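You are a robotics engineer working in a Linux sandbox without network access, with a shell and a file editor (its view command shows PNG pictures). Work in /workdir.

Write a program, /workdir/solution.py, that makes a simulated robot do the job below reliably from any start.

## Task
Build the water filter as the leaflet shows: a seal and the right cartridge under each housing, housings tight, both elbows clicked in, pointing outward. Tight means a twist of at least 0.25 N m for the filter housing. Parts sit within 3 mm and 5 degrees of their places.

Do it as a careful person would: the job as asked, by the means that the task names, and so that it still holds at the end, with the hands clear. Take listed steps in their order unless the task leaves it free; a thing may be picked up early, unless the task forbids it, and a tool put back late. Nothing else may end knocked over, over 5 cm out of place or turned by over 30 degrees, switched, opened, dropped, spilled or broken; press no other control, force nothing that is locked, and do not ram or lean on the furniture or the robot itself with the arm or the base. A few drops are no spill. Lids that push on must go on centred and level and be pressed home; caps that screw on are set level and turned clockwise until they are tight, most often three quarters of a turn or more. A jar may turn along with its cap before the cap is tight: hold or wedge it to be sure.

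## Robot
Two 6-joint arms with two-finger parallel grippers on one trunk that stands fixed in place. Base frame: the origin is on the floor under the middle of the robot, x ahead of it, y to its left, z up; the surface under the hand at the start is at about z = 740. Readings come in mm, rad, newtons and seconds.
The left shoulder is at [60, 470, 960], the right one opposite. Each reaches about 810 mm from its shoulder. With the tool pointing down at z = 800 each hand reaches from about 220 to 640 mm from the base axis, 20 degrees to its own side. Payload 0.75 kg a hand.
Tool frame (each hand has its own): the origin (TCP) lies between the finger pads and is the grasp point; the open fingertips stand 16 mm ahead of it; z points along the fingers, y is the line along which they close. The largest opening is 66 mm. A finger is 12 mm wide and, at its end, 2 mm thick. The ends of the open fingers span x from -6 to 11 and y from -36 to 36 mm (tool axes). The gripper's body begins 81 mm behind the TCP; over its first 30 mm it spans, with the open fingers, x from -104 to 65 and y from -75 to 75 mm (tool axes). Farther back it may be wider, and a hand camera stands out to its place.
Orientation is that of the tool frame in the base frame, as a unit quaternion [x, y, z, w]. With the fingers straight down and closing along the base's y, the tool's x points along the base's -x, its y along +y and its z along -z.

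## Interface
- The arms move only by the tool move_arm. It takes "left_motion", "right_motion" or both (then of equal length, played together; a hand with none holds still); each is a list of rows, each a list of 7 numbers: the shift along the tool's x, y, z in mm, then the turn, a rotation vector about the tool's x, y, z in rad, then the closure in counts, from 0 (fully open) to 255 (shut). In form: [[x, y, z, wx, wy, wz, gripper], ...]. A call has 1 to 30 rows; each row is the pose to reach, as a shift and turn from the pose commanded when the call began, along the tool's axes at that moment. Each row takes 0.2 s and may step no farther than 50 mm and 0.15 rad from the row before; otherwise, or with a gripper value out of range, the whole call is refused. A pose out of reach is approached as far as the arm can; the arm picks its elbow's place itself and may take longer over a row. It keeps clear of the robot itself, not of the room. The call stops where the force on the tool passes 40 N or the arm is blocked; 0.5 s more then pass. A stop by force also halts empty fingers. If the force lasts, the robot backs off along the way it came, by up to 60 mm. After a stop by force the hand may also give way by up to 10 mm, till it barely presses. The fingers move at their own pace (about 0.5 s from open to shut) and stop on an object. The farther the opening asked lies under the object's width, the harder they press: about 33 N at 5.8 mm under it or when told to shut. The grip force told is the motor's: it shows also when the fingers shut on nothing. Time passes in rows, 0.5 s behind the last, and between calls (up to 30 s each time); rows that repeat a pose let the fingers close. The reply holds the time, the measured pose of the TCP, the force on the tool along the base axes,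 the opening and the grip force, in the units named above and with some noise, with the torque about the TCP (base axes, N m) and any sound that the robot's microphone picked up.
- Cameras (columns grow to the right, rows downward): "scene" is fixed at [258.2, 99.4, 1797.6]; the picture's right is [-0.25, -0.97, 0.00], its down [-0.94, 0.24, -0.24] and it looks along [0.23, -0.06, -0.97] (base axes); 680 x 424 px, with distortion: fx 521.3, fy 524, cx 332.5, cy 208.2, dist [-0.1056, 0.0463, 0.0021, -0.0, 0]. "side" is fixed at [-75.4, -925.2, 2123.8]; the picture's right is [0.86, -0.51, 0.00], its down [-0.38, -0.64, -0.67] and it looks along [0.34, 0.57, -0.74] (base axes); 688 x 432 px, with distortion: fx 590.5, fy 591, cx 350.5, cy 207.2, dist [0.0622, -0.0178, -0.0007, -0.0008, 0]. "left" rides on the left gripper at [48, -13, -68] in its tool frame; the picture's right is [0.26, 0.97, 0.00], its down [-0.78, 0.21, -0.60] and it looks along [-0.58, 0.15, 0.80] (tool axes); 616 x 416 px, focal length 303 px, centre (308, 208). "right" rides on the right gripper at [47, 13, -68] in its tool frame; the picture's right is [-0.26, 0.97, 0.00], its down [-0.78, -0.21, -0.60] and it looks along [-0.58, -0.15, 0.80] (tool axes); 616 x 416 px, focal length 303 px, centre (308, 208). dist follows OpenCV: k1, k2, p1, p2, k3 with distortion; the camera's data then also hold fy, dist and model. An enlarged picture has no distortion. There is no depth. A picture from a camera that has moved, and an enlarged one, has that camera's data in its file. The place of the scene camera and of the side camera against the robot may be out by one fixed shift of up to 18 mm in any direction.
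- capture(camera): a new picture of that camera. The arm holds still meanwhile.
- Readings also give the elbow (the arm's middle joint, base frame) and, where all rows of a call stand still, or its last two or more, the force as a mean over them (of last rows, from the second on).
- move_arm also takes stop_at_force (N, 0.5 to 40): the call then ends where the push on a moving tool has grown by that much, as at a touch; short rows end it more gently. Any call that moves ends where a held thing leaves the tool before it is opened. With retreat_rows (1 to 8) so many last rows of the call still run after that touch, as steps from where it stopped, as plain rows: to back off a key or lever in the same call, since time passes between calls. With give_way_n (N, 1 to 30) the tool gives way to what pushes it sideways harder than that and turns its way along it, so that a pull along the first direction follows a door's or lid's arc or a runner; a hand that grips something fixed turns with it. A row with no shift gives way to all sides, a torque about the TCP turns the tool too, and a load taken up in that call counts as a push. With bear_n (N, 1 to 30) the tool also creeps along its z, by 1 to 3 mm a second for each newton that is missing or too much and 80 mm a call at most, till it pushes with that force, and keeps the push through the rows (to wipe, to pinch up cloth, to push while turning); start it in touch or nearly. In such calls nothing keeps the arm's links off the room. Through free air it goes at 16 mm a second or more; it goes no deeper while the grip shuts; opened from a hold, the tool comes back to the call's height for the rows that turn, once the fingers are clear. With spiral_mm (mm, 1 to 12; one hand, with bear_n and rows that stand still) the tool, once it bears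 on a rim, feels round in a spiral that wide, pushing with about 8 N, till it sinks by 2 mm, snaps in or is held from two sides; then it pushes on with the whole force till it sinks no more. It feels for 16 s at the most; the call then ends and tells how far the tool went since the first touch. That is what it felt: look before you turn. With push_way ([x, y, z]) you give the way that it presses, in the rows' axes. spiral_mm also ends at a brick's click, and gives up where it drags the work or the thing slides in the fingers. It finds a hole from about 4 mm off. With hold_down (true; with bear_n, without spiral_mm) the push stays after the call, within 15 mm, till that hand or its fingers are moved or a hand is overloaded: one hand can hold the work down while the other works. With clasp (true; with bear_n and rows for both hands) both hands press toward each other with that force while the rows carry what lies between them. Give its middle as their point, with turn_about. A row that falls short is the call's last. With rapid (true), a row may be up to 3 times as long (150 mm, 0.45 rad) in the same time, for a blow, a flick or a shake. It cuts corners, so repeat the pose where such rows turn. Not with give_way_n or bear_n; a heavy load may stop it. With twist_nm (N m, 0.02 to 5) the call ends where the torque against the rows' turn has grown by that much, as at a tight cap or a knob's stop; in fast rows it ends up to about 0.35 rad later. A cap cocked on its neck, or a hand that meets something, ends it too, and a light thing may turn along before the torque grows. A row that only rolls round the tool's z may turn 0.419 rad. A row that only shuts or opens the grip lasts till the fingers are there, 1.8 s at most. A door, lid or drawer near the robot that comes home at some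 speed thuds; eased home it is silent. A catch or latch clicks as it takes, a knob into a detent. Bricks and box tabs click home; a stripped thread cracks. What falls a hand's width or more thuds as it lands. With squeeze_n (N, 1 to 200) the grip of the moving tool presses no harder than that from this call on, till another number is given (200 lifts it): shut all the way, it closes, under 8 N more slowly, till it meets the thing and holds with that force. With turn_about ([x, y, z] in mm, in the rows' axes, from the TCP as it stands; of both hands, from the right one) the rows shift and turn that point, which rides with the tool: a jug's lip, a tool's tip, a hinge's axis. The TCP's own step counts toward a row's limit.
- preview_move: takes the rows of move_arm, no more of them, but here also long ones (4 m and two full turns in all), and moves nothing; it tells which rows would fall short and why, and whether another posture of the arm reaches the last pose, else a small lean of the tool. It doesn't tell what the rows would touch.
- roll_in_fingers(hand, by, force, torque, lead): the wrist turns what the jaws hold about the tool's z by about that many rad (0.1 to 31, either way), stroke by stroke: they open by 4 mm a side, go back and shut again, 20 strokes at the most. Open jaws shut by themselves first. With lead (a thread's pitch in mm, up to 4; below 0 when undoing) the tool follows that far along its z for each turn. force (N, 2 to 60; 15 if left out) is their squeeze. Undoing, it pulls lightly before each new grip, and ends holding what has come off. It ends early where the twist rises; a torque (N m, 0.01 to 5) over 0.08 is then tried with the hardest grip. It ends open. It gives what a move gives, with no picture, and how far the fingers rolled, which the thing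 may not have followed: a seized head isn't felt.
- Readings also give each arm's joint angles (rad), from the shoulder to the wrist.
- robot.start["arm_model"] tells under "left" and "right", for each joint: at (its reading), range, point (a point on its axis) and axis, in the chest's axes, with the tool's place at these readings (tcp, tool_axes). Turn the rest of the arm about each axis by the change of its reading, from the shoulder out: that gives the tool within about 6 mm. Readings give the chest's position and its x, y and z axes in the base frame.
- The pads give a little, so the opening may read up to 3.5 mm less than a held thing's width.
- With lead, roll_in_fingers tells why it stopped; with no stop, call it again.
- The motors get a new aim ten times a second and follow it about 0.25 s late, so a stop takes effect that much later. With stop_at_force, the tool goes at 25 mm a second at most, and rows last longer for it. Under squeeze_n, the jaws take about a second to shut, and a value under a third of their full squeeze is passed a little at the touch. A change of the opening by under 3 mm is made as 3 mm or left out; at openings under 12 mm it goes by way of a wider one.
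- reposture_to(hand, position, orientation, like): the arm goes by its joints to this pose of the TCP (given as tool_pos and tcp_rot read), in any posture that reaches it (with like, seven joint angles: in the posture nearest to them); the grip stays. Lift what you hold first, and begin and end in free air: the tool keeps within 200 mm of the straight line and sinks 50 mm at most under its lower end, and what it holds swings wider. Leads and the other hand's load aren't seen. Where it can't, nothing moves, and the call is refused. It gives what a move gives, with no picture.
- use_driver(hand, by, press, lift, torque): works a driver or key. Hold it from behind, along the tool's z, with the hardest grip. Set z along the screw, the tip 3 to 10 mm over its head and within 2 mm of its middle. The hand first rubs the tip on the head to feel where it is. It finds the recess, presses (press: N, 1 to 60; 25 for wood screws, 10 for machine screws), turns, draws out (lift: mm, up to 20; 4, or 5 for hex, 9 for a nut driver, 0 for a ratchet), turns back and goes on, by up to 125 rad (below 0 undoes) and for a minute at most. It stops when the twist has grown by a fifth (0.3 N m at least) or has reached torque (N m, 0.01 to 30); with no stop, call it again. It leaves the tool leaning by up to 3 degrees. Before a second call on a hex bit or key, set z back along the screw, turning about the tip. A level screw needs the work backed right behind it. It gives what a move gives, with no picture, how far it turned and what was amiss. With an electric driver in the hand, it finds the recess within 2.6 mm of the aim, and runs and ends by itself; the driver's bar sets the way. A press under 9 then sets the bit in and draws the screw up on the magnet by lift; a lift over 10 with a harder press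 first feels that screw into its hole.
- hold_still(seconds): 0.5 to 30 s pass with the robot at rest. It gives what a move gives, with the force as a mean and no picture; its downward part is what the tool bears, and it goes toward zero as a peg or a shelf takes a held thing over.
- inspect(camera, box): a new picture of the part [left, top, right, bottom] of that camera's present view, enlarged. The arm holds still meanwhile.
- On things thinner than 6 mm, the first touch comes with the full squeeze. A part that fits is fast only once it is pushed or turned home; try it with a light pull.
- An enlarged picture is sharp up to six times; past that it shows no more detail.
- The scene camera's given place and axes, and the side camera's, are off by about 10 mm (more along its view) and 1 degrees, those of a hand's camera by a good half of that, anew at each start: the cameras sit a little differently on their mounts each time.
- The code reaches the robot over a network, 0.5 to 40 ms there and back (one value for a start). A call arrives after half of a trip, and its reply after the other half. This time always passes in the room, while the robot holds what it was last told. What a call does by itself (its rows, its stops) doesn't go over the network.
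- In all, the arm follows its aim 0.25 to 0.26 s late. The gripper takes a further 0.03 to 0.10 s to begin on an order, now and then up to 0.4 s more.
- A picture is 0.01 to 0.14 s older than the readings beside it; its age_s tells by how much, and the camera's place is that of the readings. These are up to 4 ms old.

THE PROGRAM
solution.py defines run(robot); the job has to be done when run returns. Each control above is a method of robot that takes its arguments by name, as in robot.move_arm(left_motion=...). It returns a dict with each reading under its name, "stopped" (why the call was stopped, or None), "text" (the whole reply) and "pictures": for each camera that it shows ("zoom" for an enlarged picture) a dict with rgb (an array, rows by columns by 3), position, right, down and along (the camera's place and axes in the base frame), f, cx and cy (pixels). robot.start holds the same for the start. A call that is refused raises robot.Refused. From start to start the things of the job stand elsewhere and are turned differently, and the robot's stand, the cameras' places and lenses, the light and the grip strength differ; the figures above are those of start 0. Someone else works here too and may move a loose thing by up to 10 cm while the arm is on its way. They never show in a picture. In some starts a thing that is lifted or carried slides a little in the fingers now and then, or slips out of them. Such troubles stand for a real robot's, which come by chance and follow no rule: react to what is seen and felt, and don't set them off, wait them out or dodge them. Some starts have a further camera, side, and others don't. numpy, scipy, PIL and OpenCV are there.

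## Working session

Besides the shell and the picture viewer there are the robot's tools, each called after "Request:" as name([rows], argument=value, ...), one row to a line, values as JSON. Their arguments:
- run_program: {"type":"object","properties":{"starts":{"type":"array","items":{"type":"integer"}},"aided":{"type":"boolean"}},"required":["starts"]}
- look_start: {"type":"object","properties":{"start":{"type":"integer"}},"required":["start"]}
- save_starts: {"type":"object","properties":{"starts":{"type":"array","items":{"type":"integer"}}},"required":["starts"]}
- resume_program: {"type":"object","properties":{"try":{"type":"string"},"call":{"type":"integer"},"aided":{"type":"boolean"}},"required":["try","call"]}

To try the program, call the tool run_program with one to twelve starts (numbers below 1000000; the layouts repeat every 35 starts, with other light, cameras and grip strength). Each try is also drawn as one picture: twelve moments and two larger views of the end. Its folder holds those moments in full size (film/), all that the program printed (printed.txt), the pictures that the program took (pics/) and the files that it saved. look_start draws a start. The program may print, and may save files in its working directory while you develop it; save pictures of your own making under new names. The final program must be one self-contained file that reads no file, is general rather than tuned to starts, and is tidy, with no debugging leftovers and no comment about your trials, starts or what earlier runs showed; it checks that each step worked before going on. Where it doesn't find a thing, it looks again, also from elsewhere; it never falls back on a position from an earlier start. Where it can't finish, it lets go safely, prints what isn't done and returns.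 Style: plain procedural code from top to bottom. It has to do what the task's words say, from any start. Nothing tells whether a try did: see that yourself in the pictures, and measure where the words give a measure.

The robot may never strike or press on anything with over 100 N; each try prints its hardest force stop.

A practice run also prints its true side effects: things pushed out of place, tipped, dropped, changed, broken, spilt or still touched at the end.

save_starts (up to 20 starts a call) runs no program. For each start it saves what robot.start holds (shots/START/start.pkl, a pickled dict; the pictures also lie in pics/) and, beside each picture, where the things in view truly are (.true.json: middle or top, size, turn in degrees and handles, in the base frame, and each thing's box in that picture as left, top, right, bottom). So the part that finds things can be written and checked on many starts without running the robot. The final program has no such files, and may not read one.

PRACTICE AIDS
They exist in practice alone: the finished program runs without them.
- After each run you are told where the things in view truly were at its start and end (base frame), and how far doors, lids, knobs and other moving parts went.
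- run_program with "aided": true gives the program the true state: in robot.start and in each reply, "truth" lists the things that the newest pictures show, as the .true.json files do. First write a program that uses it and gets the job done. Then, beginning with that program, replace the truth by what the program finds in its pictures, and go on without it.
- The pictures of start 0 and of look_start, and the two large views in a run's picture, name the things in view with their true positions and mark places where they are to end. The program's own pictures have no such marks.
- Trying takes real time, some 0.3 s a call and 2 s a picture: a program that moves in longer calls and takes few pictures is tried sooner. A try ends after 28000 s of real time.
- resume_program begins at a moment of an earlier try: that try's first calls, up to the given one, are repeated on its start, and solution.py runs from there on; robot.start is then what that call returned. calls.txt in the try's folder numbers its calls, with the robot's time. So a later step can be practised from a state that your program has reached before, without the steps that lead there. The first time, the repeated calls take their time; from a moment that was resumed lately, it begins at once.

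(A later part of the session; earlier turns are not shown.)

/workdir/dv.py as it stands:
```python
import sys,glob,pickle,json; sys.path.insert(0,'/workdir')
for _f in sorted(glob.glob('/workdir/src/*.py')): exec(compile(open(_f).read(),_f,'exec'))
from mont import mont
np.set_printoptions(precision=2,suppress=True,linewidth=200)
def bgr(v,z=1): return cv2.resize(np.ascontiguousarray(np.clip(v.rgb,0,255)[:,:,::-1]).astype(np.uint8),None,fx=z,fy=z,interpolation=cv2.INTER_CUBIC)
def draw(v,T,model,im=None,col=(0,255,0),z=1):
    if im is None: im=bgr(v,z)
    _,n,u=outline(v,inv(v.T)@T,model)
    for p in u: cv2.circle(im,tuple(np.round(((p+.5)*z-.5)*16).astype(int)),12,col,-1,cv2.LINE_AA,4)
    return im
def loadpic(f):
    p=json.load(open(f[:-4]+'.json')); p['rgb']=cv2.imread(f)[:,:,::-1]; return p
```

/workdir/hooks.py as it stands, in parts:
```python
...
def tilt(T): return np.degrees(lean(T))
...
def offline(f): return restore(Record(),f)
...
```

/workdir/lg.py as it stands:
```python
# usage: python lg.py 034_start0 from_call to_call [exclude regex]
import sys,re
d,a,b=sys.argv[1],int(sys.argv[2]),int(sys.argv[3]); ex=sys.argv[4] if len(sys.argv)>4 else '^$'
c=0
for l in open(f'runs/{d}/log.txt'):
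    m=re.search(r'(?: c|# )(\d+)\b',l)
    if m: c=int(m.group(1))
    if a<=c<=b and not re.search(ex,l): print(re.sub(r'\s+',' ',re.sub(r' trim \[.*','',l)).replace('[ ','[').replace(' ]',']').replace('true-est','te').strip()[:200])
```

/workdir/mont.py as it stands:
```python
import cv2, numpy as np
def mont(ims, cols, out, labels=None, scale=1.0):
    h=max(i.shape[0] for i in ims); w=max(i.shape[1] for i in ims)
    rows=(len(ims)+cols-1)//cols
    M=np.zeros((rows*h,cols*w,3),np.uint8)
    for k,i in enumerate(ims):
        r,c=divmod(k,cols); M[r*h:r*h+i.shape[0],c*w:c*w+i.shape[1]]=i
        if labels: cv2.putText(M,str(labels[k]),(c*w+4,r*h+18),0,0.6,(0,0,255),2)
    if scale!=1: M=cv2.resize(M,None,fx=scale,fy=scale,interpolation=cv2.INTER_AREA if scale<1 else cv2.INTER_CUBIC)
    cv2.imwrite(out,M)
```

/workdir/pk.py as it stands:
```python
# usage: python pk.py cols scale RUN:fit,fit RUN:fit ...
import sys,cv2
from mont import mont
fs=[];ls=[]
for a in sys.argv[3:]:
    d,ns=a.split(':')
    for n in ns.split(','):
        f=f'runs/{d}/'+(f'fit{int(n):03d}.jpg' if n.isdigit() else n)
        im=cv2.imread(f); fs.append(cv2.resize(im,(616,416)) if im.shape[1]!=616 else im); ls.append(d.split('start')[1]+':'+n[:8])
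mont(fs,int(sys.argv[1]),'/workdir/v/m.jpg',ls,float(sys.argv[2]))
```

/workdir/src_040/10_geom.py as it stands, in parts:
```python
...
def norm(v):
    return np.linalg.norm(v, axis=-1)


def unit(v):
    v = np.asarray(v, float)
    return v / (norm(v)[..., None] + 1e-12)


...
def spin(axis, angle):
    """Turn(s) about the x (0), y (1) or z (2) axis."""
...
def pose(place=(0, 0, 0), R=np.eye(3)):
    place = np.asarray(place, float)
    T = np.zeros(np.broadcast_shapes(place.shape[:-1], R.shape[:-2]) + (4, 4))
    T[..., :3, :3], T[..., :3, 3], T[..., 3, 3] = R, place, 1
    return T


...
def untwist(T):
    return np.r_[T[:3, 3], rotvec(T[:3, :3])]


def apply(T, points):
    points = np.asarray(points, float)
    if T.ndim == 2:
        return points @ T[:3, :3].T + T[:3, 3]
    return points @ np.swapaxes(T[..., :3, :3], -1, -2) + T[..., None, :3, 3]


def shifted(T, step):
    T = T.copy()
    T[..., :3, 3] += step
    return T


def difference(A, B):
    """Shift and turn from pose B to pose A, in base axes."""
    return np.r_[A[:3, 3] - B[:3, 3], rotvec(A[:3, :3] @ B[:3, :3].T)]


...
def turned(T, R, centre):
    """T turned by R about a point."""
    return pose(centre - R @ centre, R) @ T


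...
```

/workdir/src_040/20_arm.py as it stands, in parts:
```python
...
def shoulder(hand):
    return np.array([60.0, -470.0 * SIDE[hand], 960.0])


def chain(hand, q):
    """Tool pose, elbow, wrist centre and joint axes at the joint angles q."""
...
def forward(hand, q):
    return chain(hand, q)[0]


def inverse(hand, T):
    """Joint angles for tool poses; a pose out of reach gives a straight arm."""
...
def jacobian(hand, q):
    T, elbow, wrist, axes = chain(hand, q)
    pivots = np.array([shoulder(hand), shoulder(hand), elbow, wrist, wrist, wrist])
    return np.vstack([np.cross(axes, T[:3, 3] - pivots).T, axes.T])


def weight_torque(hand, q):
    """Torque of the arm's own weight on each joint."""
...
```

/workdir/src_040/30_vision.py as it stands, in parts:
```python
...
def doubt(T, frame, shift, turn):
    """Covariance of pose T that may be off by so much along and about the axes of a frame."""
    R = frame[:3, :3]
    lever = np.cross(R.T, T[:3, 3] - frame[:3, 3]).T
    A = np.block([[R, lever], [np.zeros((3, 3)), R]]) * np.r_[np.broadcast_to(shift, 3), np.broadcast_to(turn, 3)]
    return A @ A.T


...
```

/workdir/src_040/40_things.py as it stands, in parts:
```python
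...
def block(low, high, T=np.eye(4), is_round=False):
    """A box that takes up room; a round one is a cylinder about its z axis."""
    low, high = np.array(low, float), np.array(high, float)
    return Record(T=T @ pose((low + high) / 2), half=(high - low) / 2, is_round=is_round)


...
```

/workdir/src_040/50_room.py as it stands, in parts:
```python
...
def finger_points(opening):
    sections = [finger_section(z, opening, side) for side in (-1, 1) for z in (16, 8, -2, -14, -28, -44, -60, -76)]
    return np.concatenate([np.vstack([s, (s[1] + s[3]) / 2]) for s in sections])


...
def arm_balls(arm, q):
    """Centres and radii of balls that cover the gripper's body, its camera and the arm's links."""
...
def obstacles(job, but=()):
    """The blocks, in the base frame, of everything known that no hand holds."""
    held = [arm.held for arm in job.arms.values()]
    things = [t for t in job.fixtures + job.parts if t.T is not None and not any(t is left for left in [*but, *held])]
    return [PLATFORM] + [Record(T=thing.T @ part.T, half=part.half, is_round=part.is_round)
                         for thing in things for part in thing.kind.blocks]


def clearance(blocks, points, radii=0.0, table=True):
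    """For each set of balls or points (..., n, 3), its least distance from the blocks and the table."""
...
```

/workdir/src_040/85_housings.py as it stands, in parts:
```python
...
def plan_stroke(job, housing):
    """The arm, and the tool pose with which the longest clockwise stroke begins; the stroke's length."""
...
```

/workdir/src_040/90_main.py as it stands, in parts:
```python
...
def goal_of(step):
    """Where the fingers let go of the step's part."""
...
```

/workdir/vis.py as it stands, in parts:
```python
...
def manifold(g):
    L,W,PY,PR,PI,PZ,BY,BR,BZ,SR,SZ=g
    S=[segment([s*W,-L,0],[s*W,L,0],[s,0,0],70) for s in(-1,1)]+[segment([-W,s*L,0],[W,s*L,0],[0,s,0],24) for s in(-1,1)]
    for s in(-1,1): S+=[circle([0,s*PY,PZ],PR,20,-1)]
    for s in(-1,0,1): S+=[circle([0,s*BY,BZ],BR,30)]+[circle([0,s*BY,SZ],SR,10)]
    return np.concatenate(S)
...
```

Request:
run_program(starts=[24], aided=true)

```text
start 24: the program ran to its end; ended at 32 s after 32 calls; force stops 0; side effects: none; picture: runs/041_start24/film.png
truly, at the start (base frame, mm): seal ring middle [538.0, -199.0, 760.0], turned -88.0 degrees; sediment cartridge middle [461.0, 484.0, 791.0], turned -12.0 degrees; seal ring middle [542.0, -289.0, 760.0], turned -88.0 degrees; carbon cartridge middle [472.0, 336.0, 791.0], turned -84.0 degrees; seal ring middle [603.0, -241.0, 760.0], turned -88.0 degrees; softener cartridge middle [396.0, 329.0, 791.0], turned -77.0 degrees; filter housing middle [568.0, 203.0, 769.0], turned 106.0 degrees; filter housing middle [595.0, 345.0, 811.0], turned -90.0 degrees; filter housing middle [660.0, 399.0, 769.0], turned -63.0 degrees; red elbow middle [415.0, -391.0, 749.0], turned 59.0 degrees; blue elbow middle [501.0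, -443.0, 749.0], turned 31.0 degrees; parts board middle [574.0, -274.0, 750.0], turned -88.0 degrees
truly, at the end (base frame, mm): seal ring middle [538.0, -199.0, 760.0], turned -88.0 degrees; sediment cartridge middle [461.0, 484.0, 791.0], turned -12.0 degrees; seal ring middle [542.0, -289.0, 760.0], turned -88.0 degrees; carbon cartridge middle [472.0, 336.0, 791.0], turned -84.0 degrees; seal ring middle [603.0, -241.0, 760.0], turned -88.0 degrees; softener cartridge middle [396.0, 329.0, 791.0], turned -77.0 degrees; filter housing middle [568.0, 203.0, 769.0], turned 106.0 degrees; filter housing middle [595.0, 345.0, 811.0], turned -90.0 degrees; filter housing middle [660.0, 399.0, 769.0], turned -63.0 degrees; red elbow middle [415.0, -391.0, 749.0], turned 59.0 degrees; blue elbow middle [501.0, -443.0, 749.0], turned 31.0 degrees; parts board middle [574.0, -274.0, 750.0], turned -88.0 degrees; leaflet middle [756.0, 78.0, 873.0], turned -98.0 degrees
dict_keys(['stopped', 'text', 'taken', 'truth', 'pictures']) taken
0 pic-read [ 0.1 -0.2  0.5  1.1 -0.1 -0.9] later read-read [-0.1  0.2  0.   1.2 -0.6 -0.5] pic2-read2 [-0.1 -0.2  0.5 -0.   0.6 -0.5] pic2-pic [-0.2  0.1  0.   0.1  0.  -0.1]
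1 pic-read [-1.2 -0.2 -0.1  2.1  0.5 -0.2] later read-read [-0.1  0.3  0.  -0.1 -0.   0.3] pic2-read2 [-1.2 -0.3 -0.1  2.4  0.7 -0.3] pic2-pic [-0.1  0.2  0.   0.2  0.1  0.2]
2 pic-read [-0.6 -0.   0.1  0.4  0.5 -0.7] later read-read [ 0.1 -0.3  0.1 -1.4  0.6  0.1] pic2-read2 [-0.7  0.   0.2  1.4 -0.4 -1.1] pic2-pic [ 0.  -0.2  0.1 -0.4 -0.3 -0.3]
3 pic-read [-0.  -0.3  0.5  0.2  0.2  0.1] later read-read [-0.   0.1 -0.1  0.3  0.3  0.2] pic2-read2 [-0.1 -0.3  0.5 -0.   0.1  0. ] pic2-pic [-0.1  0.2 -0.1  0.1  0.3  0.1]
4 pic-read [-0.   0.1  0.8  0.3  0.2 -0.8] later read-read [ 0.1  0.2  0.5 -0.8 -1.   0.3] pic2-read2 [-0.  -0.2  0.7  0.2  0.1 -1.3] pic2-pic [ 0.1 -0.1  0.5 -0.9 -1.1 -0.2]
5 pic-read [-0.3  0.   0.2  0.7 -0.2  0.3] later read-read [-0.1  0.3 -0.4  0.5  0.6 -0.1] pic2-read2 [-0.3 -0.2  0.2  0.6  0.   0.6] pic2-pic [-0.1  0.1 -0.4  0.4  0.8  0.2]
6 pic-read [-0.5  0.   0.   0.7  0.8 -0.7] later read-read [ 0.   0.   0.4 -0.1 -0.4  0.2] pic2-read2 [-0.5  0.   0.   0.4  0.1 -0.8] pic2-pic [ 0.1  0.   0.4 -0.4 -1.1  0.1]
7 pic-read [ 0.3 -0.3  0.6  0.   0.9 -0.1] later read-read [-0.1  0.  -0.3  1.   0.5 -0.7] pic2-read2 [ 0.2 -0.3  0.6 -0.5  1.1  0.2] pic2-pic [-0.2  0.  -0.3  0.4  0.7 -0.4]
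```

```bash
cd /workdir && cat > cal_test.py <<'EOF'
from hooks import *
import os
jobs=[]
for run in sorted(glob.glob('runs/03[4-9]_*')+glob.glob('runs/040_*')):
    fs=sorted(glob.glob(run+'/state_a*.pkl'))
    if fs:
        job=offline(fs[0])
        if len(job.sightings)>=10: jobs.append((run,job))
print(len(jobs))
def feats(s,job):
    """columns (6 x n) of change of the predicted manifold pose"""
    arm=job.arms[s.hand]; q=s.read+arm.offsets; T,elbow,wrist,axes=chain(s.hand,q); M=T@arm.mount@s.manifold; p=M[:3,3]
    J=jacobian(s.hand,q).copy(); J[:3]+=np.cross(J[3:].T,p-T[:3,3]).T
    def frame(F):
        R=F[:3,:3]; return np.block([[R,np.cross(R.T,p-F[:3,3]).T],[np.zeros((3,3)),R]])
    tq=weight_torque(s.hand,q)
    F={}
    F['off']=J; F['mt']=frame(T@arm.mount)[:,:3]; F['mr']=frame(T@arm.mount)[:,3:]
    B=frame(pose(shoulder(s.hand))); F['bt']=B[:,:3]; F['br']=B[:,3:5]
    F['grav']=(J*tq)[:,1:5]; F['gravs']=(J*tq)[:,1:3]; F['gravw']=(J*tq)[:,3:6]; F['sign']=(J*np.tanh(tq/0.05))[:,1:]
    F['gain']=J*(q-[0.6,0.4,1.7,0,1,0]); F['sin']=np.hstack([J*np.sin(q),J*np.cos(q)]); F['sin2']=np.hstack([J*np.sin(2*q),J*np.cos(2*q)])
    F['len']=np.vstack([np.stack([unit(elbow-shoulder(s.hand)),unit(wrist-elbow)],1),np.zeros((3,2))])
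    up=unit(elbow-shoulder(s.hand)); F['uproll']=np.r_[np.cross(up,p-elbow),up][:,None]
    side=np.cross(up,axes[1]); F['upside']=np.r_[np.cross(side,p-elbow),side][:,None]
    fo=unit(wrist-elbow); side=np.cross(fo,axes[1]); F['foside']=np.r_[np.cross(side,p-elbow),side][:,None]
    F['toolr']=frame(pose(wrist,T[:3,:3]))[:,3:5]
    e=difference(M,job.manifold.T)-J@arm.offsets-frame(T@arm.mount)@untwist(inv(arm.finger_mount)@arm.mount)
    return F,e
data=[]
for run,job in jobs:
    data.append([(s.hand,*feats(s,job),np.linalg.inv(s.weight.T@s.weight)-doubt(job.manifold.T,forward(s.hand,s.read+job.arms[s.hand].offsets),0.35,0.002),forward(s.hand,s.read+job.arms[s.hand].offsets),job.manifold.T) for s in job.sightings])
pickle.dump(([r for r,_ in jobs],data),open('cal_data.pkl','wb'))
EOF
python cal_test.py; cat > cal_fit.py <<'EOF'
from hooks import *
from scipy.optimize import minimize
runs,data=pickle.load(open('cal_data.pkl','rb'))
pre=[]
for d in data:
    n=len(d); K={}
    for k in d[0][1]:
        A=np.vstack([x[1][k] for x in d]); same=np.kron(np.array([[a[0]==b[0] for b in d] for a in d]),np.ones((6,6)))
        K[k]=A@A.T*same
    from scipy.linalg import block_diag
    K['nt']=block_diag(*[doubt(x[5],x[4],1,0) for x in d]); K['nr']=block_diag(*[doubt(x[5],x[4],0,1) for x in d])
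    K['fit']=block_diag(*[x[3] for x in d])
    A=np.tile(np.eye(6)[:,[0,1,2,5]]*[30,30,0.01,0.02],(n,1)); K['man']=A@A.T
    pre.append((K,np.concatenate([x[2] for x in d])))
def nll(p):
    t=0
    for K,e in pre:
        C=K['man']+sum(K[k]*v**2 for k,v in p.items()); Lc=np.linalg.cholesky(C); z=np.linalg.solve(Lc,e); t+=0.5*z@z+np.log(np.diag(Lc)).sum()
    return t/len(pre)
def opt(p):
    ks=list(p); r=minimize(lambda x:nll(dict(zip(ks,np.exp(x)))),np.log([p[k] for k in ks]),method='L-BFGS-B',options=dict(maxiter=30))
    return r.fun,dict(zip(ks,np.exp(r.x)))
base=dict(off=0.045,mt=0.5,mr=0.003,nt=0.35,nr=0.002,fit=1.0)
print('now',nll(base)); f,b=opt(base); print('base',f,{k:round(v,4) for k,v in b.items()})
for k,v in dict(bt=1,br=0.003,grav=0.002,gravs=0.002,gravw=0.005,sign=0.002,gain=0.003,sin=0.003,sin2=0.002,len=1,uproll=0.01,upside=0.003,foside=0.003,toolr=0.003).items():
    f,p=opt({**b,k:v}); print(k,'%.2f'%f,{k:round(float(v),4) for k,v in p.items()},flush=True)
EOF
time python cal_fit.py
```

```text
44
now -133.86170267130368
base -139.17163734257537 {'off': np.float64(0.025), 'mt': np.float64(0.1353), 'mr': np.float64(0.0016), 'nt': np.float64(0.224), 'nr': np.float64(0.0017), 'fit': np.float64(1.3065)}
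bt -143.89 {'off': 0.0247, 'mt': 0.0706, 'mr': 0.0016, 'nt': 0.2241, 'nr': 0.0014, 'fit': 1.1508, 'bt': 1.5952}
br -146.69 {'off': 0.0251, 'mt': 0.1202, 'mr': 0.0017, 'nt': 0.2445, 'nr': 0.0011, 'fit': 1.0739, 'br': 0.0044}
grav -139.17 {'off': 0.025, 'mt': 0.1352, 'mr': 0.0016, 'nt': 0.224, 'nr': 0.0017, 'fit': 1.3064, 'grav': 0.0}
gravs -139.17 {'off': 0.025, 'mt': 0.1355, 'mr': 0.0016, 'nt': 0.224, 'nr': 0.0017, 'fit': 1.3064, 'gravs': 0.0}
gravw -139.21 {'off': 0.025, 'mt': 0.1338, 'mr': 0.0016, 'nt': 0.2241, 'nr': 0.0016, 'fit': 1.3051, 'gravw': 0.0013}
sign -139.17 {'off': 0.025, 'mt': 0.1374, 'mr': 0.0016, 'nt': 0.224, 'nr': 0.0017, 'fit': 1.306, 'sign': 0.0}
gain -139.17 {'off': 0.025, 'mt': 0.1343, 'mr': 0.0016, 'nt': 0.224, 'nr': 0.0017, 'fit': 1.3064, 'gain': 0.0}
sin -139.17 {'off': 0.025, 'mt': 0.1353, 'mr': 0.0016, 'nt': 0.224, 'nr': 0.0017, 'fit': 1.3063, 'sin': 0.0}
sin2 -139.17 {'off': 0.025, 'mt': 0.1362, 'mr': 0.0016, 'nt': 0.2242, 'nr': 0.0017, 'fit': 1.306, 'sin2': 0.0}
len -139.18 {'off': 0.025, 'mt': 0.1378, 'mr': 0.0016, 'nt': 0.2238, 'nr': 0.0016, 'fit': 1.3064, 'len': 0.1743}
uproll -139.20 {'off': 0.025, 'mt': 0.1334, 'mr': 0.0016, 'nt': 0.2243, 'nr': 0.0016, 'fit': 1.3056, 'uproll': 0.0006}
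upside -139.17 {'off': 0.025, 'mt': 0.1349, 'mr': 0.0016, 'nt': 0.224, 'nr': 0.0017, 'fit': 1.3064, 'upside': 0.0}
foside -139.17 {'off': 0.025, 'mt': 0.1351, 'mr': 0.0016, 'nt': 0.2241, 'nr': 0.0017, 'fit': 1.3063, 'foside': 0.0}
toolr -139.17 {'off': 0.025, 'mt': 0.1352, 'mr': 0.0016, 'nt': 0.224, 'nr': 0.0017, 'fit': 1.3064, 'toolr': 0.0}
real	0m16.924s
user	0m30.216s
sys	0m0.036s
```

```bash
cd /workdir && python - <<'EOF'
src=open('cal_fit.py').read().split("print('now'")[0]; exec(src)
f,b=opt({**base,'bt':1.5,'br':0.004}); print('both',f,{k:round(float(v),4) for k,v in b.items()})
for k,v in dict(grav=0.002,gravw=0.005,sign=0.002,gain=0.003,sin=0.003,sin2=0.002,len=1,uproll=0.01,upside=0.003,foside=0.003,toolr=0.003).items():
    f,p=opt({**b,k:v}); print(k,'%.2f'%f,{k:round(float(v),4) for k,v in p.items()},flush=True)
# posterior means per run
for (K,e),d,run in zip(pre,data,runs):
    C=K['man']+sum(K[k]*v**2 for k,v in b.items()); a=np.linalg.solve(C,e); o=[]
    for h in ('left','right'):
        m=np.repeat([x[0]==h for x in d],6)
        for k,s in (('off',1e3),('bt',1),('br',1e3)):
            A=np.vstack([x[1][k] for x in d]); o.append((-b[k]**2*(A[m].T@a[m])*s).round(1 if k!='off' else 0))
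    print(run[5:],*o,'chi2 %.0f'%(a@e))
EOF
```

```text
both -152.97228970523963 {'off': 0.0247, 'mt': 0.0818, 'mr': 0.0016, 'nt': 0.2224, 'nr': 0.001, 'fit': 0.8073, 'bt': 1.6117, 'br': 0.0048}
grav -152.97 {'off': 0.0247, 'mt': 0.0802, 'mr': 0.0016, 'nt': 0.2225, 'nr': 0.001, 'fit': 0.8076, 'bt': 1.6109, 'br': 0.0048, 'grav': 0.0}
gravw -152.97 {'off': 0.0247, 'mt': 0.0819, 'mr': 0.0016, 'nt': 0.2224, 'nr': 0.001, 'fit': 0.8073, 'bt': 1.611, 'br': 0.0048, 'gravw': 0.0}
sign -152.97 {'off': 0.0247, 'mt': 0.0812, 'mr': 0.0016, 'nt': 0.2224, 'nr': 0.001, 'fit': 0.8075, 'bt': 1.6115, 'br': 0.0048, 'sign': 0.0}
gain -152.98 {'off': 0.0247, 'mt': 0.0778, 'mr': 0.0016, 'nt': 0.2224, 'nr': 0.001, 'fit': 0.8082, 'bt': 1.6106, 'br': 0.0048, 'gain': 0.0001}
sin -152.97 {'off': 0.0247, 'mt': 0.0779, 'mr': 0.0016, 'nt': 0.2226, 'nr': 0.001, 'fit': 0.8081, 'bt': 1.611, 'br': 0.0048, 'sin': 0.0}
sin2 -152.97 {'off': 0.0247, 'mt': 0.0816, 'mr': 0.0016, 'nt': 0.2224, 'nr': 0.001, 'fit': 0.8074, 'bt': 1.6114, 'br': 0.0048, 'sin2': 0.0}
len -152.97 {'off': 0.0247, 'mt': 0.0817, 'mr': 0.0016, 'nt': 0.2224, 'nr': 0.001, 'fit': 0.8073, 'bt': 1.6118, 'br': 0.0048, 'len': 0.0032}
uproll -152.97 {'off': 0.0247, 'mt': 0.0823, 'mr': 0.0016, 'nt': 0.2217, 'nr': 0.001, 'fit': 0.8076, 'bt': 1.6121, 'br': 0.0048, 'uproll': 0.0002}
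upside -153.04 {'off': 0.0247, 'mt': 0.0903, 'mr': 0.0016, 'nt': 0.2131, 'nr': 0.001, 'fit': 0.8121, 'bt': 1.613, 'br': 0.0048, 'upside': 0.0004}
foside -152.97 {'off': 0.0247, 'mt': 0.0814, 'mr': 0.0016, 'nt': 0.2224, 'nr': 0.001, 'fit': 0.8073, 'bt': 1.6114, 'br': 0.0048, 'foside': 0.0}
toolr -152.97 {'off': 0.0247, 'mt': 0.0817, 'mr': 0.0016, 'nt': 0.2224, 'nr': 0.001, 'fit': 0.8074, 'bt': 1.6117, 'br': 0.0048, 'toolr': 0.0}
034_start0 [ 19.  -4. -11. -57.  20. -49.] [-0.1 -0.8  0.1] [4.  9.6] [-16. -11.   3.  41.   8.  14.] [0.1 0.8 1.3] [ 0.4 10.8] chi2 63
034_start1 [ -3.   1.  -3. -14.  40.  37.] [-0.  -0.5  0.1] [1.9 1.6] [ -5.  -5.   7.  26.  -2. -15.] [0.  0.5 1.6] [0.3 2.8] chi2 55
035_start2 [ 13.  -7.   8. -38. -26.  93.] [-0.1 -1.3  0.6] [2.5 2. ] [ -2.  -5.   2.   1. -11.   9.] [0.1 1.3 0.1] [-1.8  2.9] chi2 58
035_start23 [  6.  -5.  -1. -27.  -8. -13.] [-0.1 -0.6  0.5] [1.9 6.3] [-21.  -4.   1.  56. -14.  20.] [0.1 0.6 3.8] [ 3.5 11.2] chi2 70
035_start25 [  1.  -1.   3.  -5.  10. -60.] [-0.   0.1  1.3] [-0.6  1.2] [ -7.  -2.   1.  20.  16. -36.] [ 0.  -0.1  0.3] [0.2 1.2] chi2 66
035_start33 [ -4.  -8.  -0.  17. -13.  49.] [-0.   0.6  0.6] [-0.   9.6] [-10.   2.  -3.  24.   2.   7.] [ 0.  -0.6  1. ] [-0.7  0.5] chi2 46
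035_start4 [ 13.  -2.   4. -11.  -6. -55.] [-0.2  0.6  1.6] [1.2 1.7] [-29.   8.  -5.  49.  62.  -7.] [ 0.2 -0.6  0.5] [ 1.3 -3.1] chi2 77
035_start9 [ 11.  -2.  -8. -60.  71. -59.] [-0.1 -0.8 -0.2] [6.3 6.6] [-13.  -8.   6.  58.  10.  50.] [ 0.1  0.8 -0.2] [3.1 3.7] chi2 103
037_start15 [ 11.  -0.  -7. -50. -33.   8.] [-0.  -2.2 -0.3] [-0.   4.1] [  6. -12.   6. -17. -61.  12.] [0.  2.2 1. ] [-2.3 10.7] chi2 70
037_start18 [ -9.  -6.  -4.  28.  27. -23.] [0.  0.3 0.8] [-2.  10.3] [  3.  -1.  -4. -10.  31. -35.] [-0.  -0.3  0.4] [-0.9  3.7] chi2 53
037_start19 [ 11.   1.   3. -23. -37.  25.] [-0.1 -1.8  0.2] [-1.1 -1.6] [-11.   4.  -3.  -2.  13. -46.] [0.1 1.8 0.7] [-0.2 -0.3] chi2 68
037_start22 [ 18.  -2.   2. -22. -29. -41.] [-0.2 -1.1  1. ] [2.  3.1] [-17. -12.   3.   9.  24. -51.] [0.2 1.1 1.3] [-1.1 12.4] chi2 61
037_start23 [  6.  -5.  -1. -27.  -8. -13.] [-0.1 -0.5  0.6] [1.6 6.7] [-20.  -4.  -0.  56. -13.  21.] [0.1 0.5 3.6] [ 3.  11.5] chi2 64
037_start28 [-18.   2.   1.  19.  16. -45.] [0.1 1.6 1.6] [ 1.3 -1.1] [ -9.  -1. -10.  60. -19. -25.] [-0.1 -1.6  1.1] [3.6 7. ] chi2 71
037_start32 [-38.  -8.   4.  81.  35.  15.] [0.1 1.4 0.9] [-2.5  7.1] [-0.  0. -1. 24. -6. 66.] [-0.1 -1.4  0.8] [2.  0.7] chi2 76
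037_start33 [ -5.  -7.  -1.  18. -13.  48.] [-0.   0.4  0.9] [-0.1  9.4] [-10.   3.  -3.  24.   2.   8.] [ 0.  -0.4  1. ] [-0.3 -0.6] chi2 39
037_start34 [-24.  -4.   6.  30.   9.  10.] [ 0.2 -0.8  0.3] [-3.4  1. ] [ 25.   5. -10. -42. -32.  14.] [-0.2  0.8  0.6] [-3.8  2.1] chi2 67
037_start37 [ 14.  -1.   6. -39. -26.  94.] [-0.1 -0.9  0.9] [-0.1 -0.9] [ -3.  -1.   1.   1. -12.   6.] [0.1 0.9 0.4] [0.7 2.3] chi2 58
037_start60 [  1.  -2.   5.  -3.  10. -59.] [-0.   0.1 -0.2] [-1.5 -2.1] [ -7.  -2.   1.  20.  16. -36.] [ 0.  -0.1  0.2] [-0.6  0.4] chi2 78
037_start9 [ 10.  -3.  -7. -60.  71. -58.] [-0.1 -0.8 -0.4] [6.5 6.7] [-13.  -8.   5.  58.  11.  49.] [ 0.1  0.8 -0.2] [3.  3.8] chi2 98
038_start10 [ 17.  -6.   5. -26. -35.  64.] [-0.1 -1.8  1. ] [3.5 3.9] [-10.   5.   0.  -9.  25. -44.] [0.1 1.8 1.2] [ 0.2 -2.7] chi2 68
038_start11 [ 23.   4. -11. -41. -16. -27.] [-0.1 -0.9  0. ] [2.9 1.4] [ -7.   0.   1.  -9.  17. -42.] [0.1 0.9 0.3] [-0.5 -0.9] chi2 57
038_start12 [  6. -11.  -2. -20.   5.  19.] [-0.1  0.1  0. ] [ 3.  12.2] [-14. -13.   2.  42.   2.  18.] [ 0.1 -0.1  0.6] [-0.5 11. ] chi2 77
038_start13 [  7. -10.   7. -18. -23.  -8.] [-0.  -2.7  2.2] [2.7 8.2] [  4.   6.   0. -43.  10.  13.] [0.  2.7 1.9] [-1.  -0.3] chi2 63
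038_start14 [-11.   1.   4.  44.  -6.  37.] [ 0.1 -0.1 -0. ] [-2.5 -4.1] [  5.   4.   6. -32.   7.  -6.] [-0.1  0.1  1.6] [-2.7 -4.2] chi2 53
038_start16 [  1.   0.   5. -30.  15.  43.] [ 0.1 -3.1  2.4] [1.3 2.6] [ 18.  -3.   0. -54.   2.  39.] [-0.1  3.1  0.8] [-3.8  4.2] chi2 67
038_start28 [-18.   6.  -1.  19.  16. -46.] [0.1 1.6 1.8] [-0.1 -2.7] [ -9.  -1. -10.  60. -19. -26.] [-0.1 -1.6  1.1] [4.2 6.6] chi2 81
038_start3 [  4.   3.   6. -13. -11.  -6.] [ 0.  -1.3  1.8] [ 1.6 -3.3] [  7.  -6.  -4. -28.   6.  -8.] [-0.   1.3  0.5] [-1.5  9. ] chi2 48
038_start5 [ -4.   3.  -5.  20. -20. -10.] [-0.  -0.7  1.6] [-0.3  1.3] [-7.  8.  4. -3. -5. 38.] [0.  0.7 2. ] [ 0.7 -6.3] chi2 85
038_start6 [-17.  -2.  -2.   7.   3. -78.] [ 0.1 -0.4  0.4] [-1.6  4.5] [ 15.  -2.  -2. -15. -57. -38.] [-0.1  0.4  1.1] [-1.4  4. ] chi2 85
038_start7 [ 11.  -4.  -7. -25. -19. -35.] [-0.1 -0.4  0.6] [1.9 8.6] [-18.  11.  -0.  35.  -7.  -2.] [0.1 0.4 0.8] [ 3.8 -8.5] chi2 59
038_start8 [  4.  -1.  -3.  10. -19. -45.] [-0.1 -1.   2.4] [0.8 6.3] [ -8.  -4.  10. -12.  13.  51.] [0.1 1.  0.7] [-4.  -1.6] chi2 78
040_start14 [-11.   1.   3.  44.  -5.  36.] [ 0.1 -0.2  0.2] [-1.4 -3.6] [  5.   3.   7. -32.   7.  -5.] [-0.1  0.2  1.5] [-3.3 -4.6] chi2 43
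040_start17 [ 22.   6.  -6. -59. -16. -19.] [-0.1 -2.  -0. ] [ 5.8 -3.1] [ -2.  -9.   6. -11. -12. -45.] [0.1 2.  1.8] [-2.1  8.5] chi2 84
040_start20 [-23.  -6.  -5.  60.  25. -29.] [ 0.1  0.7 -0.3] [-7.1  7.6] [  6.  -0.   0. -19.   2.  11.] [-0.1 -0.7  1. ] [-2.5  0.7] chi2 56
040_start21 [-16.  -4.   1.  43.  18.  33.] [ 0.   0.  -0.4] [-3.2  2.6] [ -2.   5.  -5.  -4.  23. -56.] [-0.  -0.   0.8] [1.7 1.5] chi2 60
040_start23 [  6.  -3.  -2. -27.  -7. -12.] [-0.1 -0.3  1.1] [2.9 6. ] [-20.  -1.  -3.  55. -13.  23.] [0.1 0.3 4.3] [ 3.7 10.7] chi2 119
040_start24 [-9.  2. -0. 11.  3.  6.] [ 0.1 -0.7  0.2] [-1.9 -0.5] [  4.  -7.   6.  -6. -26. -21.] [-0.1  0.7  0.4] [-3.8  1.3] chi2 31
040_start26 [ -4.   1.  -5.  35. -31.   0.] [0.  0.1 2.2] [2.1 3.9] [  2.  -3.  -4. -33.   1.  24.] [-0.  -0.1  0.5] [-2.4  5.3] chi2 66
040_start27 [ -6.  -1.   2.  39. -41. -73.] [-0.   0.9  1.7] [ 2.3 -0. ] [-13.  -2.   4.  16. -11. -21.] [ 0.  -0.9  2.2] [0.2 3.5] chi2 79
040_start28 [-19.   7.  -0.  19.  16. -46.] [0.1 1.6 1.9] [-1.2 -3.5] [ -9.   1. -11.  60. -19. -26.] [-0.1 -1.6  1.6] [4.3 6.3] chi2 82
040_start29 [  22.  -11.    8. -118.   65.   90.] [-0.1 -4.6  0.3] [15.2  3.3] [ 16.  -1.   5. -13.   3.  -7.] [0.1 4.6 0.7] [-0.4 -0.3] chi2 154
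040_start30 [ -2.  -5.  -3. -10. -22.  21.] [-0.  -0.2 -0.3] [0.7 5.9] [ -9.   1.  -4.  32. -35.  57.] [0.  0.2 0.2] [-1.   0.6] chi2 52
040_start31 [-14.  -1.   9.  13.  10. -14.] [ 0.1 -0.3  1.6] [ 1.1 -1.2] [  9.  -1.   2.  -4. -24.  13.] [-0.1  0.3  1.2] [-0.6  2.2] chi2 48
```

```bash
cd /workdir && python lg.py 040_start28 157 364 'shut|look_out' | cut -c1-170 | head -90
```

```text
ATTEMPT softener cartridge at the outlet end try 1 c157 t279 real 561 waited 285
plan c157 softener cartridge [442. 344. 791.] lean 0 left tilt 40 w 41 roll False cost 1.0 to [532. -28. 792.] final True
fit12 c159 look_at share 0.90 n 124 moved [-2. 1.5 -1.] [0. 0.1 -0.1] lean 0.4 | te [2.1 -7.5 0.8] tilt 0 yaw -108.0
glide c167 short -1.3 [0.2 -0.2 1.6 -0.1 -0.2 0.2] F [-3.6 0.5 0.7]
pick c169 True
fit13 c172 look_at_load share 0.60 n 69 moved [-1.1 0.8 -1.6] [0.3 -0.4 0.1] lean 1.1 | te [-2. -7. -27.7] tilt 3 yaw 173.0
glide c175 short 21.3 [-4.6 1.9 -21.3 1.2 1.7 0.3] F [-1.4 2.1 9.4] STALL clear 60.0
lower c175 False
fit14 c178 look_at_load share 0.51 n 73 moved [-1.1 1.1 -0.6] [-0. -1.8 -0.1] lean 1.3 | te [-1.9 -8.5 -27.3] tilt 2 yaw 167.0
glide c187 short 3.6 [-0.4 0.3 -3.6 0.4 0.1 -0.1] F [-6.8 9.4 1.9] STALL clear 60.0
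fit15 c188 look_at_load share 0.49 n 70 moved [0.3 0.4 0.2] [0.5 -0.2 -0.1] lean 0.2 | te [-2.2 -8.3 -27.8] tilt 1 yaw 167.0
lower c188 False
fit16 c192 look_at_load share 0.62 n 74 moved [1.1 -0.5 -2.1] [0.6 0.8 0.] lean 0.9 | te [-3.4 -7.3 -25.3] tilt 1 yaw 162.0
glide c198 short 1.4 [-0.1 0.6 -1.4 0.2 0.2 0.2] F [12.2 -13.6 2.9]
fit17 c199 look_at_load share 0.59 n 71 moved [-0.2 0.2 -0.5] [0.3 0.3 0.] lean 0.2 | te [-3.6 -8. -24.9] tilt 1 yaw 162.0
glide c202 short 26.8 [-2. 1.1 -26.8 1. 1.2 0.1] F [-2.3 3.8 6.3] STALL clear 60.0
lower c202 False
fit18 c206 look_at_load share 0.54 n 77 moved [-1.9 1.6 -1.6] [0.8 0. 0.] lean 0.7 | te [-2.3 -9.5 -22.6] tilt 1 yaw 161.0
glide c210 short 0.9 [-0.4 -0.2 -0.9 -0.1 -0.1 -0.] F [3. -1.7 2.3]
fit19 c211 look_at_load share 0.51 n 74 moved [-0.1 0.3 0.6] [0.7 0.7 -0.] lean 1.2 | te [-2.7 -9.1 -23.6] tilt 2 yaw 161.0
glide c214 short 26.3 [-3.4 0.8 -26.3 1.2 1.4 -0.1] F [6.3 -6. 10.6] STALL clear 60.0
lower c214 False
fit20 c218 look_at_load share 0.65 n 79 moved [0.9 -0.5 -1.4] [0.9 1.4 -0.] lean 1.6 | te [-4.2 -8.4 -21.7] tilt 2 yaw 160.0
glide c221 short 15.7 [-0.4 2.2 -15.7 0.8 0.8 0.3] F [5.2 -6.1 7.2] STALL clear 60.0
lower c221 False
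set_down c221 False
glide c227 short 25.0 [-1.1 0.4 -25. 0.1 0.4 0.1] F [-1.2 2.8 8.6] STALL clear 35.3
lower c227 False
set_down c228 False
set_down c228 False
set_down c228 False
glide c237 short 2.3 [-0.2 0.5 -2.3 0.4 0.1 -0.1] F [-6.4 5.4 6.9]
lower c237 True
set_down c237 True
put_aside c240 None
ATTEMPT softener cartridge at the outlet end try 2 c245 t394 real 699 waited 419
plan c245 softener cartridge [327. -1. 762.] lean 90 left tilt 60 w 41 roll False cost 2.9 to [532. -28. 792.] final True
fit21 c247 look_at share 0.54 n 76 moved [3.7 -2.8 -1.] [0. -0. -0.6] lean 90.2 | te [-14.9 -22.6 -1.1] tilt 90 yaw -31.0
glide c254 short 0.5 [-0.4 0.3 -0.7 0.3 0.3 -0.1] F [-6.4 7.9 3.7]
pick c256 True
fit22 c259 look_at_load share 0.40 n 59 moved [-3.1 1.1 -0.6] [0.4 -0.2 -0.1] lean 0.3 | te [-2.3 -7.9 -23.1] tilt 0 yaw -177.0
lower c259 False
fit23 c262 look_at_load share 0.45 n 58 moved [-2.5 0.8 0.3] [-0. -0.6 -0.] lean 0.4 | te [-2.9 -7.6 -23.3] tilt 0 yaw -177.0
lower c262 False
fit24 c265 look_at_load share 0.40 n 59 moved [-3.3 1.1 0.1] [0.3 -0.3 0.] lean 0.1 | te [-2. -8.3 -23.1] tilt 0 yaw -177.0
lower c265 False
fit25 c268 look_at_load share 0.44 n 57 moved [-2.5 0.8 -0.5] [0. -0.6 -0.1] lean 0.6 | te [-3. -7.6 -22.6] tilt 1 yaw -177.0
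glide c276 short -0.3 [-0.6 -0.1 0.3 -0.1 0. 0.1] F [4.6 -5.3 1.4]
fit26 c277 look_at_load share 0.40 n 52 moved [-2.3 0.7 -0.6] [-0.3 -1.1 -0.] lean 1.2 | te [-2.8 -7.4 -23.1] tilt 1 yaw -177.0
glide c280 short 25.4 [-2. 0.7 -25.4 0.3 0.7 -0.2] F [-6.9 11.5 8.7] STALL clear 60.0
lower c280 False
fit27 c284 look_at_load share 0.40 n 59 moved [-3.5 1.1 -0.6] [0.2 -0.4 -0.1] lean 0.1 | te [-1.8 -7.8 -22.5] tilt 0 yaw -177.0
glide c287 short 17.4 [-0.6 1.9 -17.4 0.4 0.9 0.4] F [-6.2 9.4 10.2] STALL clear 60.0
lower c287 False
set_down c287 False
glide c294 short 26.3 [-1.2 2.4 -26.3 0.9 -0.2 -0.2] F [-7.7 7.9 7.1] STALL clear 53.5
lower c294 False
set_down c295 False
glide c304 short 2.2 [0. 0.8 -2.2 0.2 0. 0.] F [-9.8 12.9 5.2]
lower c304 True
set_down c304 True
put_aside c307 None
ATTEMPT softener cartridge at the outlet end try 3 c312 t502 real 823 waited 537
plan c312 softener cartridge [327. -1. 762.] lean 90 right tilt 70 w 41 roll False cost 4.9 to [532. -28. 792.] final True
fit28 c314 look_at share 0.48 n 64 moved [0.7 -2. -1.2] [0. -0. -0.1] lean 90.0 | te [-27.6 -4.2 -0.4] tilt 90 yaw -91.0
fit29 c318 anyhow share 0.81 n 228 at [302.5 -3. 759.2] par 56 lean 90.0 hd -89.0 | te [-2.5 -4. 0.8] tilt 90 yaw -91.0
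study c318 softener cartridge True [327. -1. 762.]
pick c318 False
ATTEMPT softener cartridge at the outlet end try 4 c323 t522 real 844 waited 555
plan c323 softener cartridge [303. -3. 759.] lean 90 left tilt 70 w 41 roll True cost 8.3 to [532. -28. 792.] final True
fit30 c325 look_at share 0.91 n 113 moved [1.4 -1. 1.2] [0. 0.3 0.1] lean 89.8 | te [-3.9 -3.1 -0.4] tilt 90 yaw -91.0
glide c332 short 0.1 [0.2 -0.3 -0. -0.1 -0. 0.1] F [-4.1 8.9 3.2]
pick c334 True
fit31 c338 look_at_load share 0.75 n 100 moved [-3.1 1.1 0.6] [-0.7 -0.7 -0.1] lean 1.1 | te [-3.1 -7.3 -0.3] tilt 179 yaw 140.0
glide c342 short 0.4 [0.2 -0.5 -0.4 0.2 -0.3 -0.1] F [-8.1 10.6 3.]
fit32 c343 look_at_load share 0.88 n 119 moved [0.4 -0.2 0.7] [-0.9 0.5 -0.4] lean 1.3 | te [-2.7 -6.8 -1.1] tilt 179 yaw 140.0
glide c353 short 3.5 [-0.7 0.7 -3.5 0.3 0.4 -0.1] F [-1.5 1.3 4.7]
lower c353 True
set_down c353 True
fit33 c358 fit_at_seat share 0.88 n 115 moved [0.5 -1.2 0.5] [-0.1 0.4 -2.4] lean 0.4 | te [-3. -6.3 -0.5] tilt 180 yaw 140.0
fasten c358 True
ATTEMPT carbon cartridge at the middle try 1 c364 t588 real 914 waited 622
plan c364 carbon cartridge [588. 265. 791.] lean 0 left tilt 20 w 41 roll False cost 0.2 to [532. 57. 792.] final True
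```

```bash
cd /workdir && python pk.py 3 0.8 040_start28:12,13,16,21,22,31; sed -n 165,172p runs/040_start28/calls.txt; grep -n "c16[0-9]\|# 16[0-9]\|# 17[0-2]" runs/040_start28/log.txt | cut -c1-200
```

```text
165 289.2 s move_arm
166 290.3 s move_arm
167 291.2 s move_arm
168 292.5 s move_arm
169 294.0 s move_arm
170 299.5 s move_arm
171 304.6 s move_arm
172 304.6 s inspect
59:  glide c167 short -1.3 [ 0.2 -0.2  1.6 -0.1 -0.2  0.2] F [-3.6  0.5  0.7]
60:  shut c168 -> 40.3 32.8
61: pick c169 True
```

View /workdir/v/m.jpg

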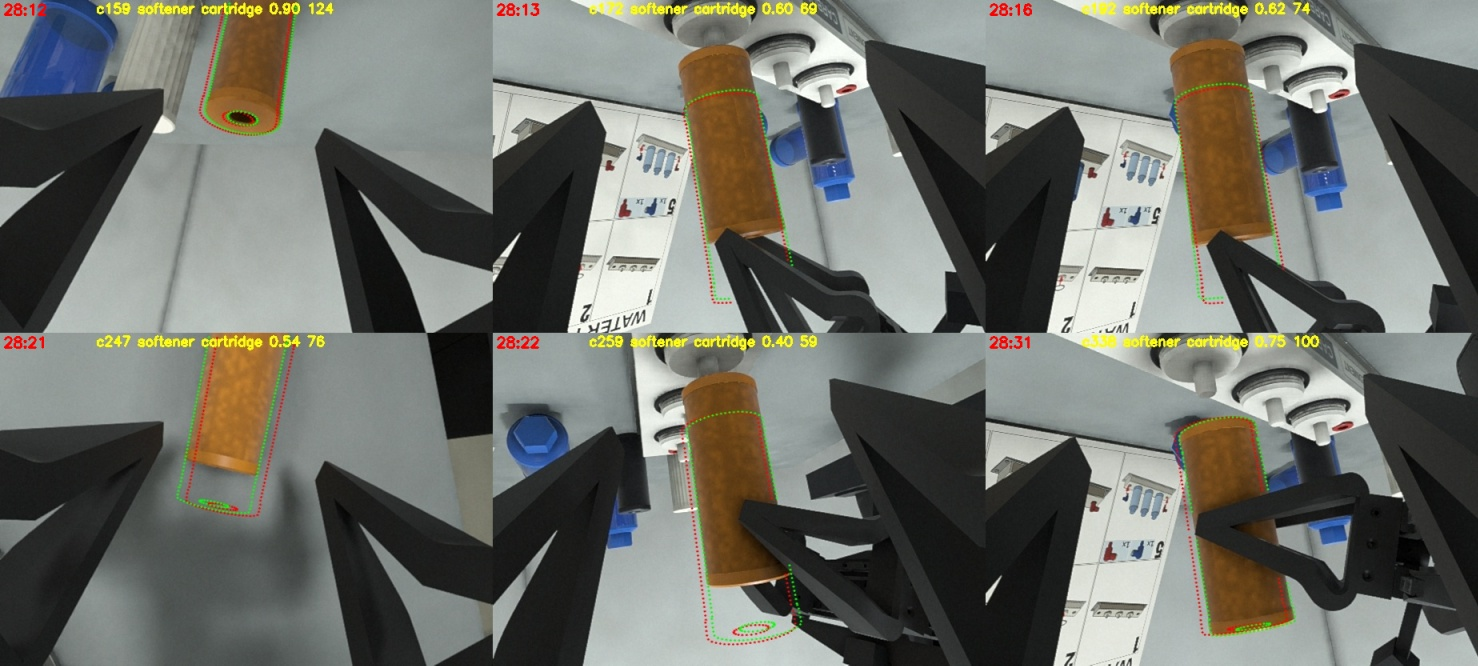

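```bash
cd /workdir && python - <<'EOF'
from hooks import *
job=offline('runs/040_start27/state_a599.pkl')
h=[s.part for s in job.steps if s.name=='housing at the middle'][0]
arm,start,count=plan_stroke(job,h); print(arm.hand,count,180-tilt(start),h.T[:3,3])
for a in (0,60,106,112,118,125):
    T=turned(shifted(start,-4*UP),spin(2,-np.radians(a)),h.T[:3,3])
    P=np.array([T@pose([0,0,-d]) for d in (0,16,30,42,55)]); q=inverse(arm.hand,P)
    bl=obstacles(job,[h])
    print(a,q[0],q[-1],clearance(bl,apply(P,finger_points(66))),clearance(bl,*arm_balls(arm,q)),clearance(obstacles(job),apply(P,finger_points(66))))
EOF
grep -n "plan_stroke" runs/040_start27/log.txt; ls runs/040_start27/film
```

```text
left 19 30.0 [484.9   -3.29 783.66]
0 [ 0.98  0.99  0.61 -0.47  1.31  1.15] [ 1.02  0.89  0.63 -0.48  1.4   1.16] [10.16 10.38 16.34 25.66 32.94] [43.65 58.78 60.   60.   60.  ] [ 5.36  5.37  6.92 14.26 20.42]
60 [ 0.82  0.74  1.08  0.08  0.81 -0.16] [ 0.81  0.59  1.19  0.09  0.85 -0.17] [11.51 11.77 17.85 26.85 38.1 ] [42.86 54.34 60.   60.   60.  ] [ 5.34  5.35  6.91 14.25 20.41]
106 [ 0.7   0.96  0.66  0.47  1.27 -1.12] [ 0.66  0.86  0.69  0.47  1.35 -1.13] [11.02 11.17 17.38 26.55 37.89] [20.84 34.63 60.   60.   60.  ] [ 5.27  5.27  6.86 14.25 20.39]
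112 [ 0.7   1.04  0.5   0.48  1.39 -1.19] [ 0.65  0.97  0.49  0.49  1.49 -1.19] [10.85 11.01 17.21 26.42 37.78] [20.87 34.67 60.   60.   60.  ] [ 5.27  5.26  6.86 14.25 20.4 ]
118 [ 0.69  1.2   0.2   0.5   1.58 -1.22] [ 0.64  1.12  0.2   0.51  1.67 -1.22] [10.7  10.86 17.05 26.3  37.67] [20.39 34.06 46.07 56.65 60.  ] [ 5.27  5.26  6.86 14.26 20.41]
125 [ 0.68  1.2   0.2   0.52  1.64 -1.33] [ 0.64  1.12  0.2   0.53  1.72 -1.33] [10.54 10.7  16.87 26.15 37.55] [18.33 31.61 43.59 54.11 60.  ] [ 5.27  5.26  6.87 14.27 20.43]
164: plan_stroke ('right', 10, np.False_, 25)
215: plan_stroke ('left', 40, np.False_, 21)
281: plan_stroke ('left', 10, np.False_, 25)
00_0s.png
01_80s.png
02_132s.png
03_212s.png
04_297s.png
05_414s.png
06_568s.png
07_781s.png
08_1021s.png
09_1267s.png
10_1484s.png
11_1723s.png
```

```bash
cd /workdir && python - <<'EOF'
from hooks import *
job=offline('runs/040_start27/state_a599.pkl')
st=[s for s in job.steps if s.name=='housing at the middle'][0]; h=st.part; h.T=goal_of(st).T
arm,start,count=plan_stroke(job,h); print(arm.hand,count,180-tilt(start),h.T[:3,3])
for a in (0,60,100,106,112,118):
    T=turned(shifted(start,-9*UP),spin(2,-np.radians(a)),h.T[:3,3])
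    P=np.array([T@pose([0,0,-d]) for d in (0,16,30,42,55)]); q=inverse(arm.hand,P)
    bl=obstacles(job,[h])
    print(a,q[0],q[-1],clearance(bl,apply(P,finger_points(66))),clearance(bl,*arm_balls(arm,q)))
EOF
```

```text
left 21 40.0 [485.14  -3.77 791.  ]
0 [ 1.03  0.99  0.65 -0.68  1.3   1.37] [ 1.09  0.9   0.69 -0.68  1.38  1.37] [ 6.54 11.4  17.23 23.1  28.96] [39.11 54.24 60.   60.   60.  ]
60 [ 0.84  0.65  1.3  -0.    0.49  0.  ] [ 0.84  0.48  1.45 -0.    0.51  0.  ] [11.53 12.47 18.31 27.17 32.96] [44.37 54.24 60.   60.   60.  ]
100 [ 0.69  0.79  1.05  0.66  0.91 -1.16] [ 0.64  0.65  1.15  0.66  0.97 -1.18] [11.64 12.53 18.4  27.28 38.28] [ 7.61 20.21 32.   42.58 60.  ]
106 [ 0.67  0.83  0.96  0.67  1.02 -1.24] [ 0.62  0.71  1.05  0.67  1.08 -1.26] [11.5  12.41 18.27 27.18 38.2 ] [ 6.95 19.79 31.11 41.57 60.  ]
112 [ 0.66  0.89  0.86  0.68  1.13 -1.3 ] [ 0.6   0.78  0.92  0.68  1.2  -1.32] [11.38 12.28 18.15 27.08 38.11] [ 6.94 19.75 30.95 41.4  60.  ]
118 [ 0.65  0.96  0.72  0.68  1.25 -1.35] [ 0.59  0.86  0.76  0.68  1.33 -1.36] [11.26 12.14 18.02 26.98 38.02] [ 6.98 19.86 31.36 42.   60.  ]
```

```bash
cd /workdir && cp -r src src_040b
python - <<'EOF'
src=open('cal_fit.py').read().split("print('now'")[0]
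src=src.replace("pre=[]","""for d in data:
    for x in d:
        for j in range(6): x[1]['o%d'%j]=x[1]['off'][:,j:j+1]
        x[1]['brx']=x[1]['br'][:,:1]; x[1]['bry']=x[1]['br'][:,1:]
pre=[]""")
exec(src)
p=dict(o0=.014,o1=.005,o2=.005,o3=.04,o4=.03,o5=.04,mt=.1,mr=.0016,nt=.22,nr=.001,fit=.8,bt=1.6,brx=.004,bry=.005)
f,b=opt(p); print(f,{k:round(float(v),4) for k,v in b.items()})
new=dict(o0=.02,o1=.008,o2=.008,o3=.05,o4=.04,o5=.05,mt=.2,mr=.002,nt=.25,nr=.0012,fit=.9,bt=2,br=.006)
print(nll(new))
for name,p in (('old',base),('new',new)):
    E=[]
    for K,e in pre:
        C=K['man']+sum(K[k]*v**2 for k,v in p.items()); P=np.linalg.inv(C); a=P@e
        E+=[np.linalg.solve(P[i:i+6,i:i+6],a[i:i+6]) for i in range(0,len(e),6)]
    E=np.array(E); print(name,np.percentile(norm(E[:,:3]),[50,90,99,100]),np.percentile(norm(E[:,3:])*1e3,[50,90,99,100]))
EOF
grep -n "forward(\|inverse(\|chain(\|jacobian(\|shoulder(\|weight_torque(\|lead(\|parked(" src/*.py | wc -l
```

```text
-159.2233529734976 {'o0': 0.0128, 'o1': 0.0045, 'o2': 0.0047, 'o3': 0.0362, 'o4': 0.0247, 'o5': 0.0391, 'mt': 0.0637, 'mr': 0.0016, 'nt': 0.2213, 'nr': 0.001, 'fit': 0.8176, 'bt': 1.625, 'brx': 0.003, 'bry': 0.0056}
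-155.92246838179545
old [0.85 1.81 2.71 4.8 ] [ 5.36  9.87 15.3  25.32]
new [0.63 1.29 2.13 3.44] [ 3.96  7.23 11.33 16.48]
57
```

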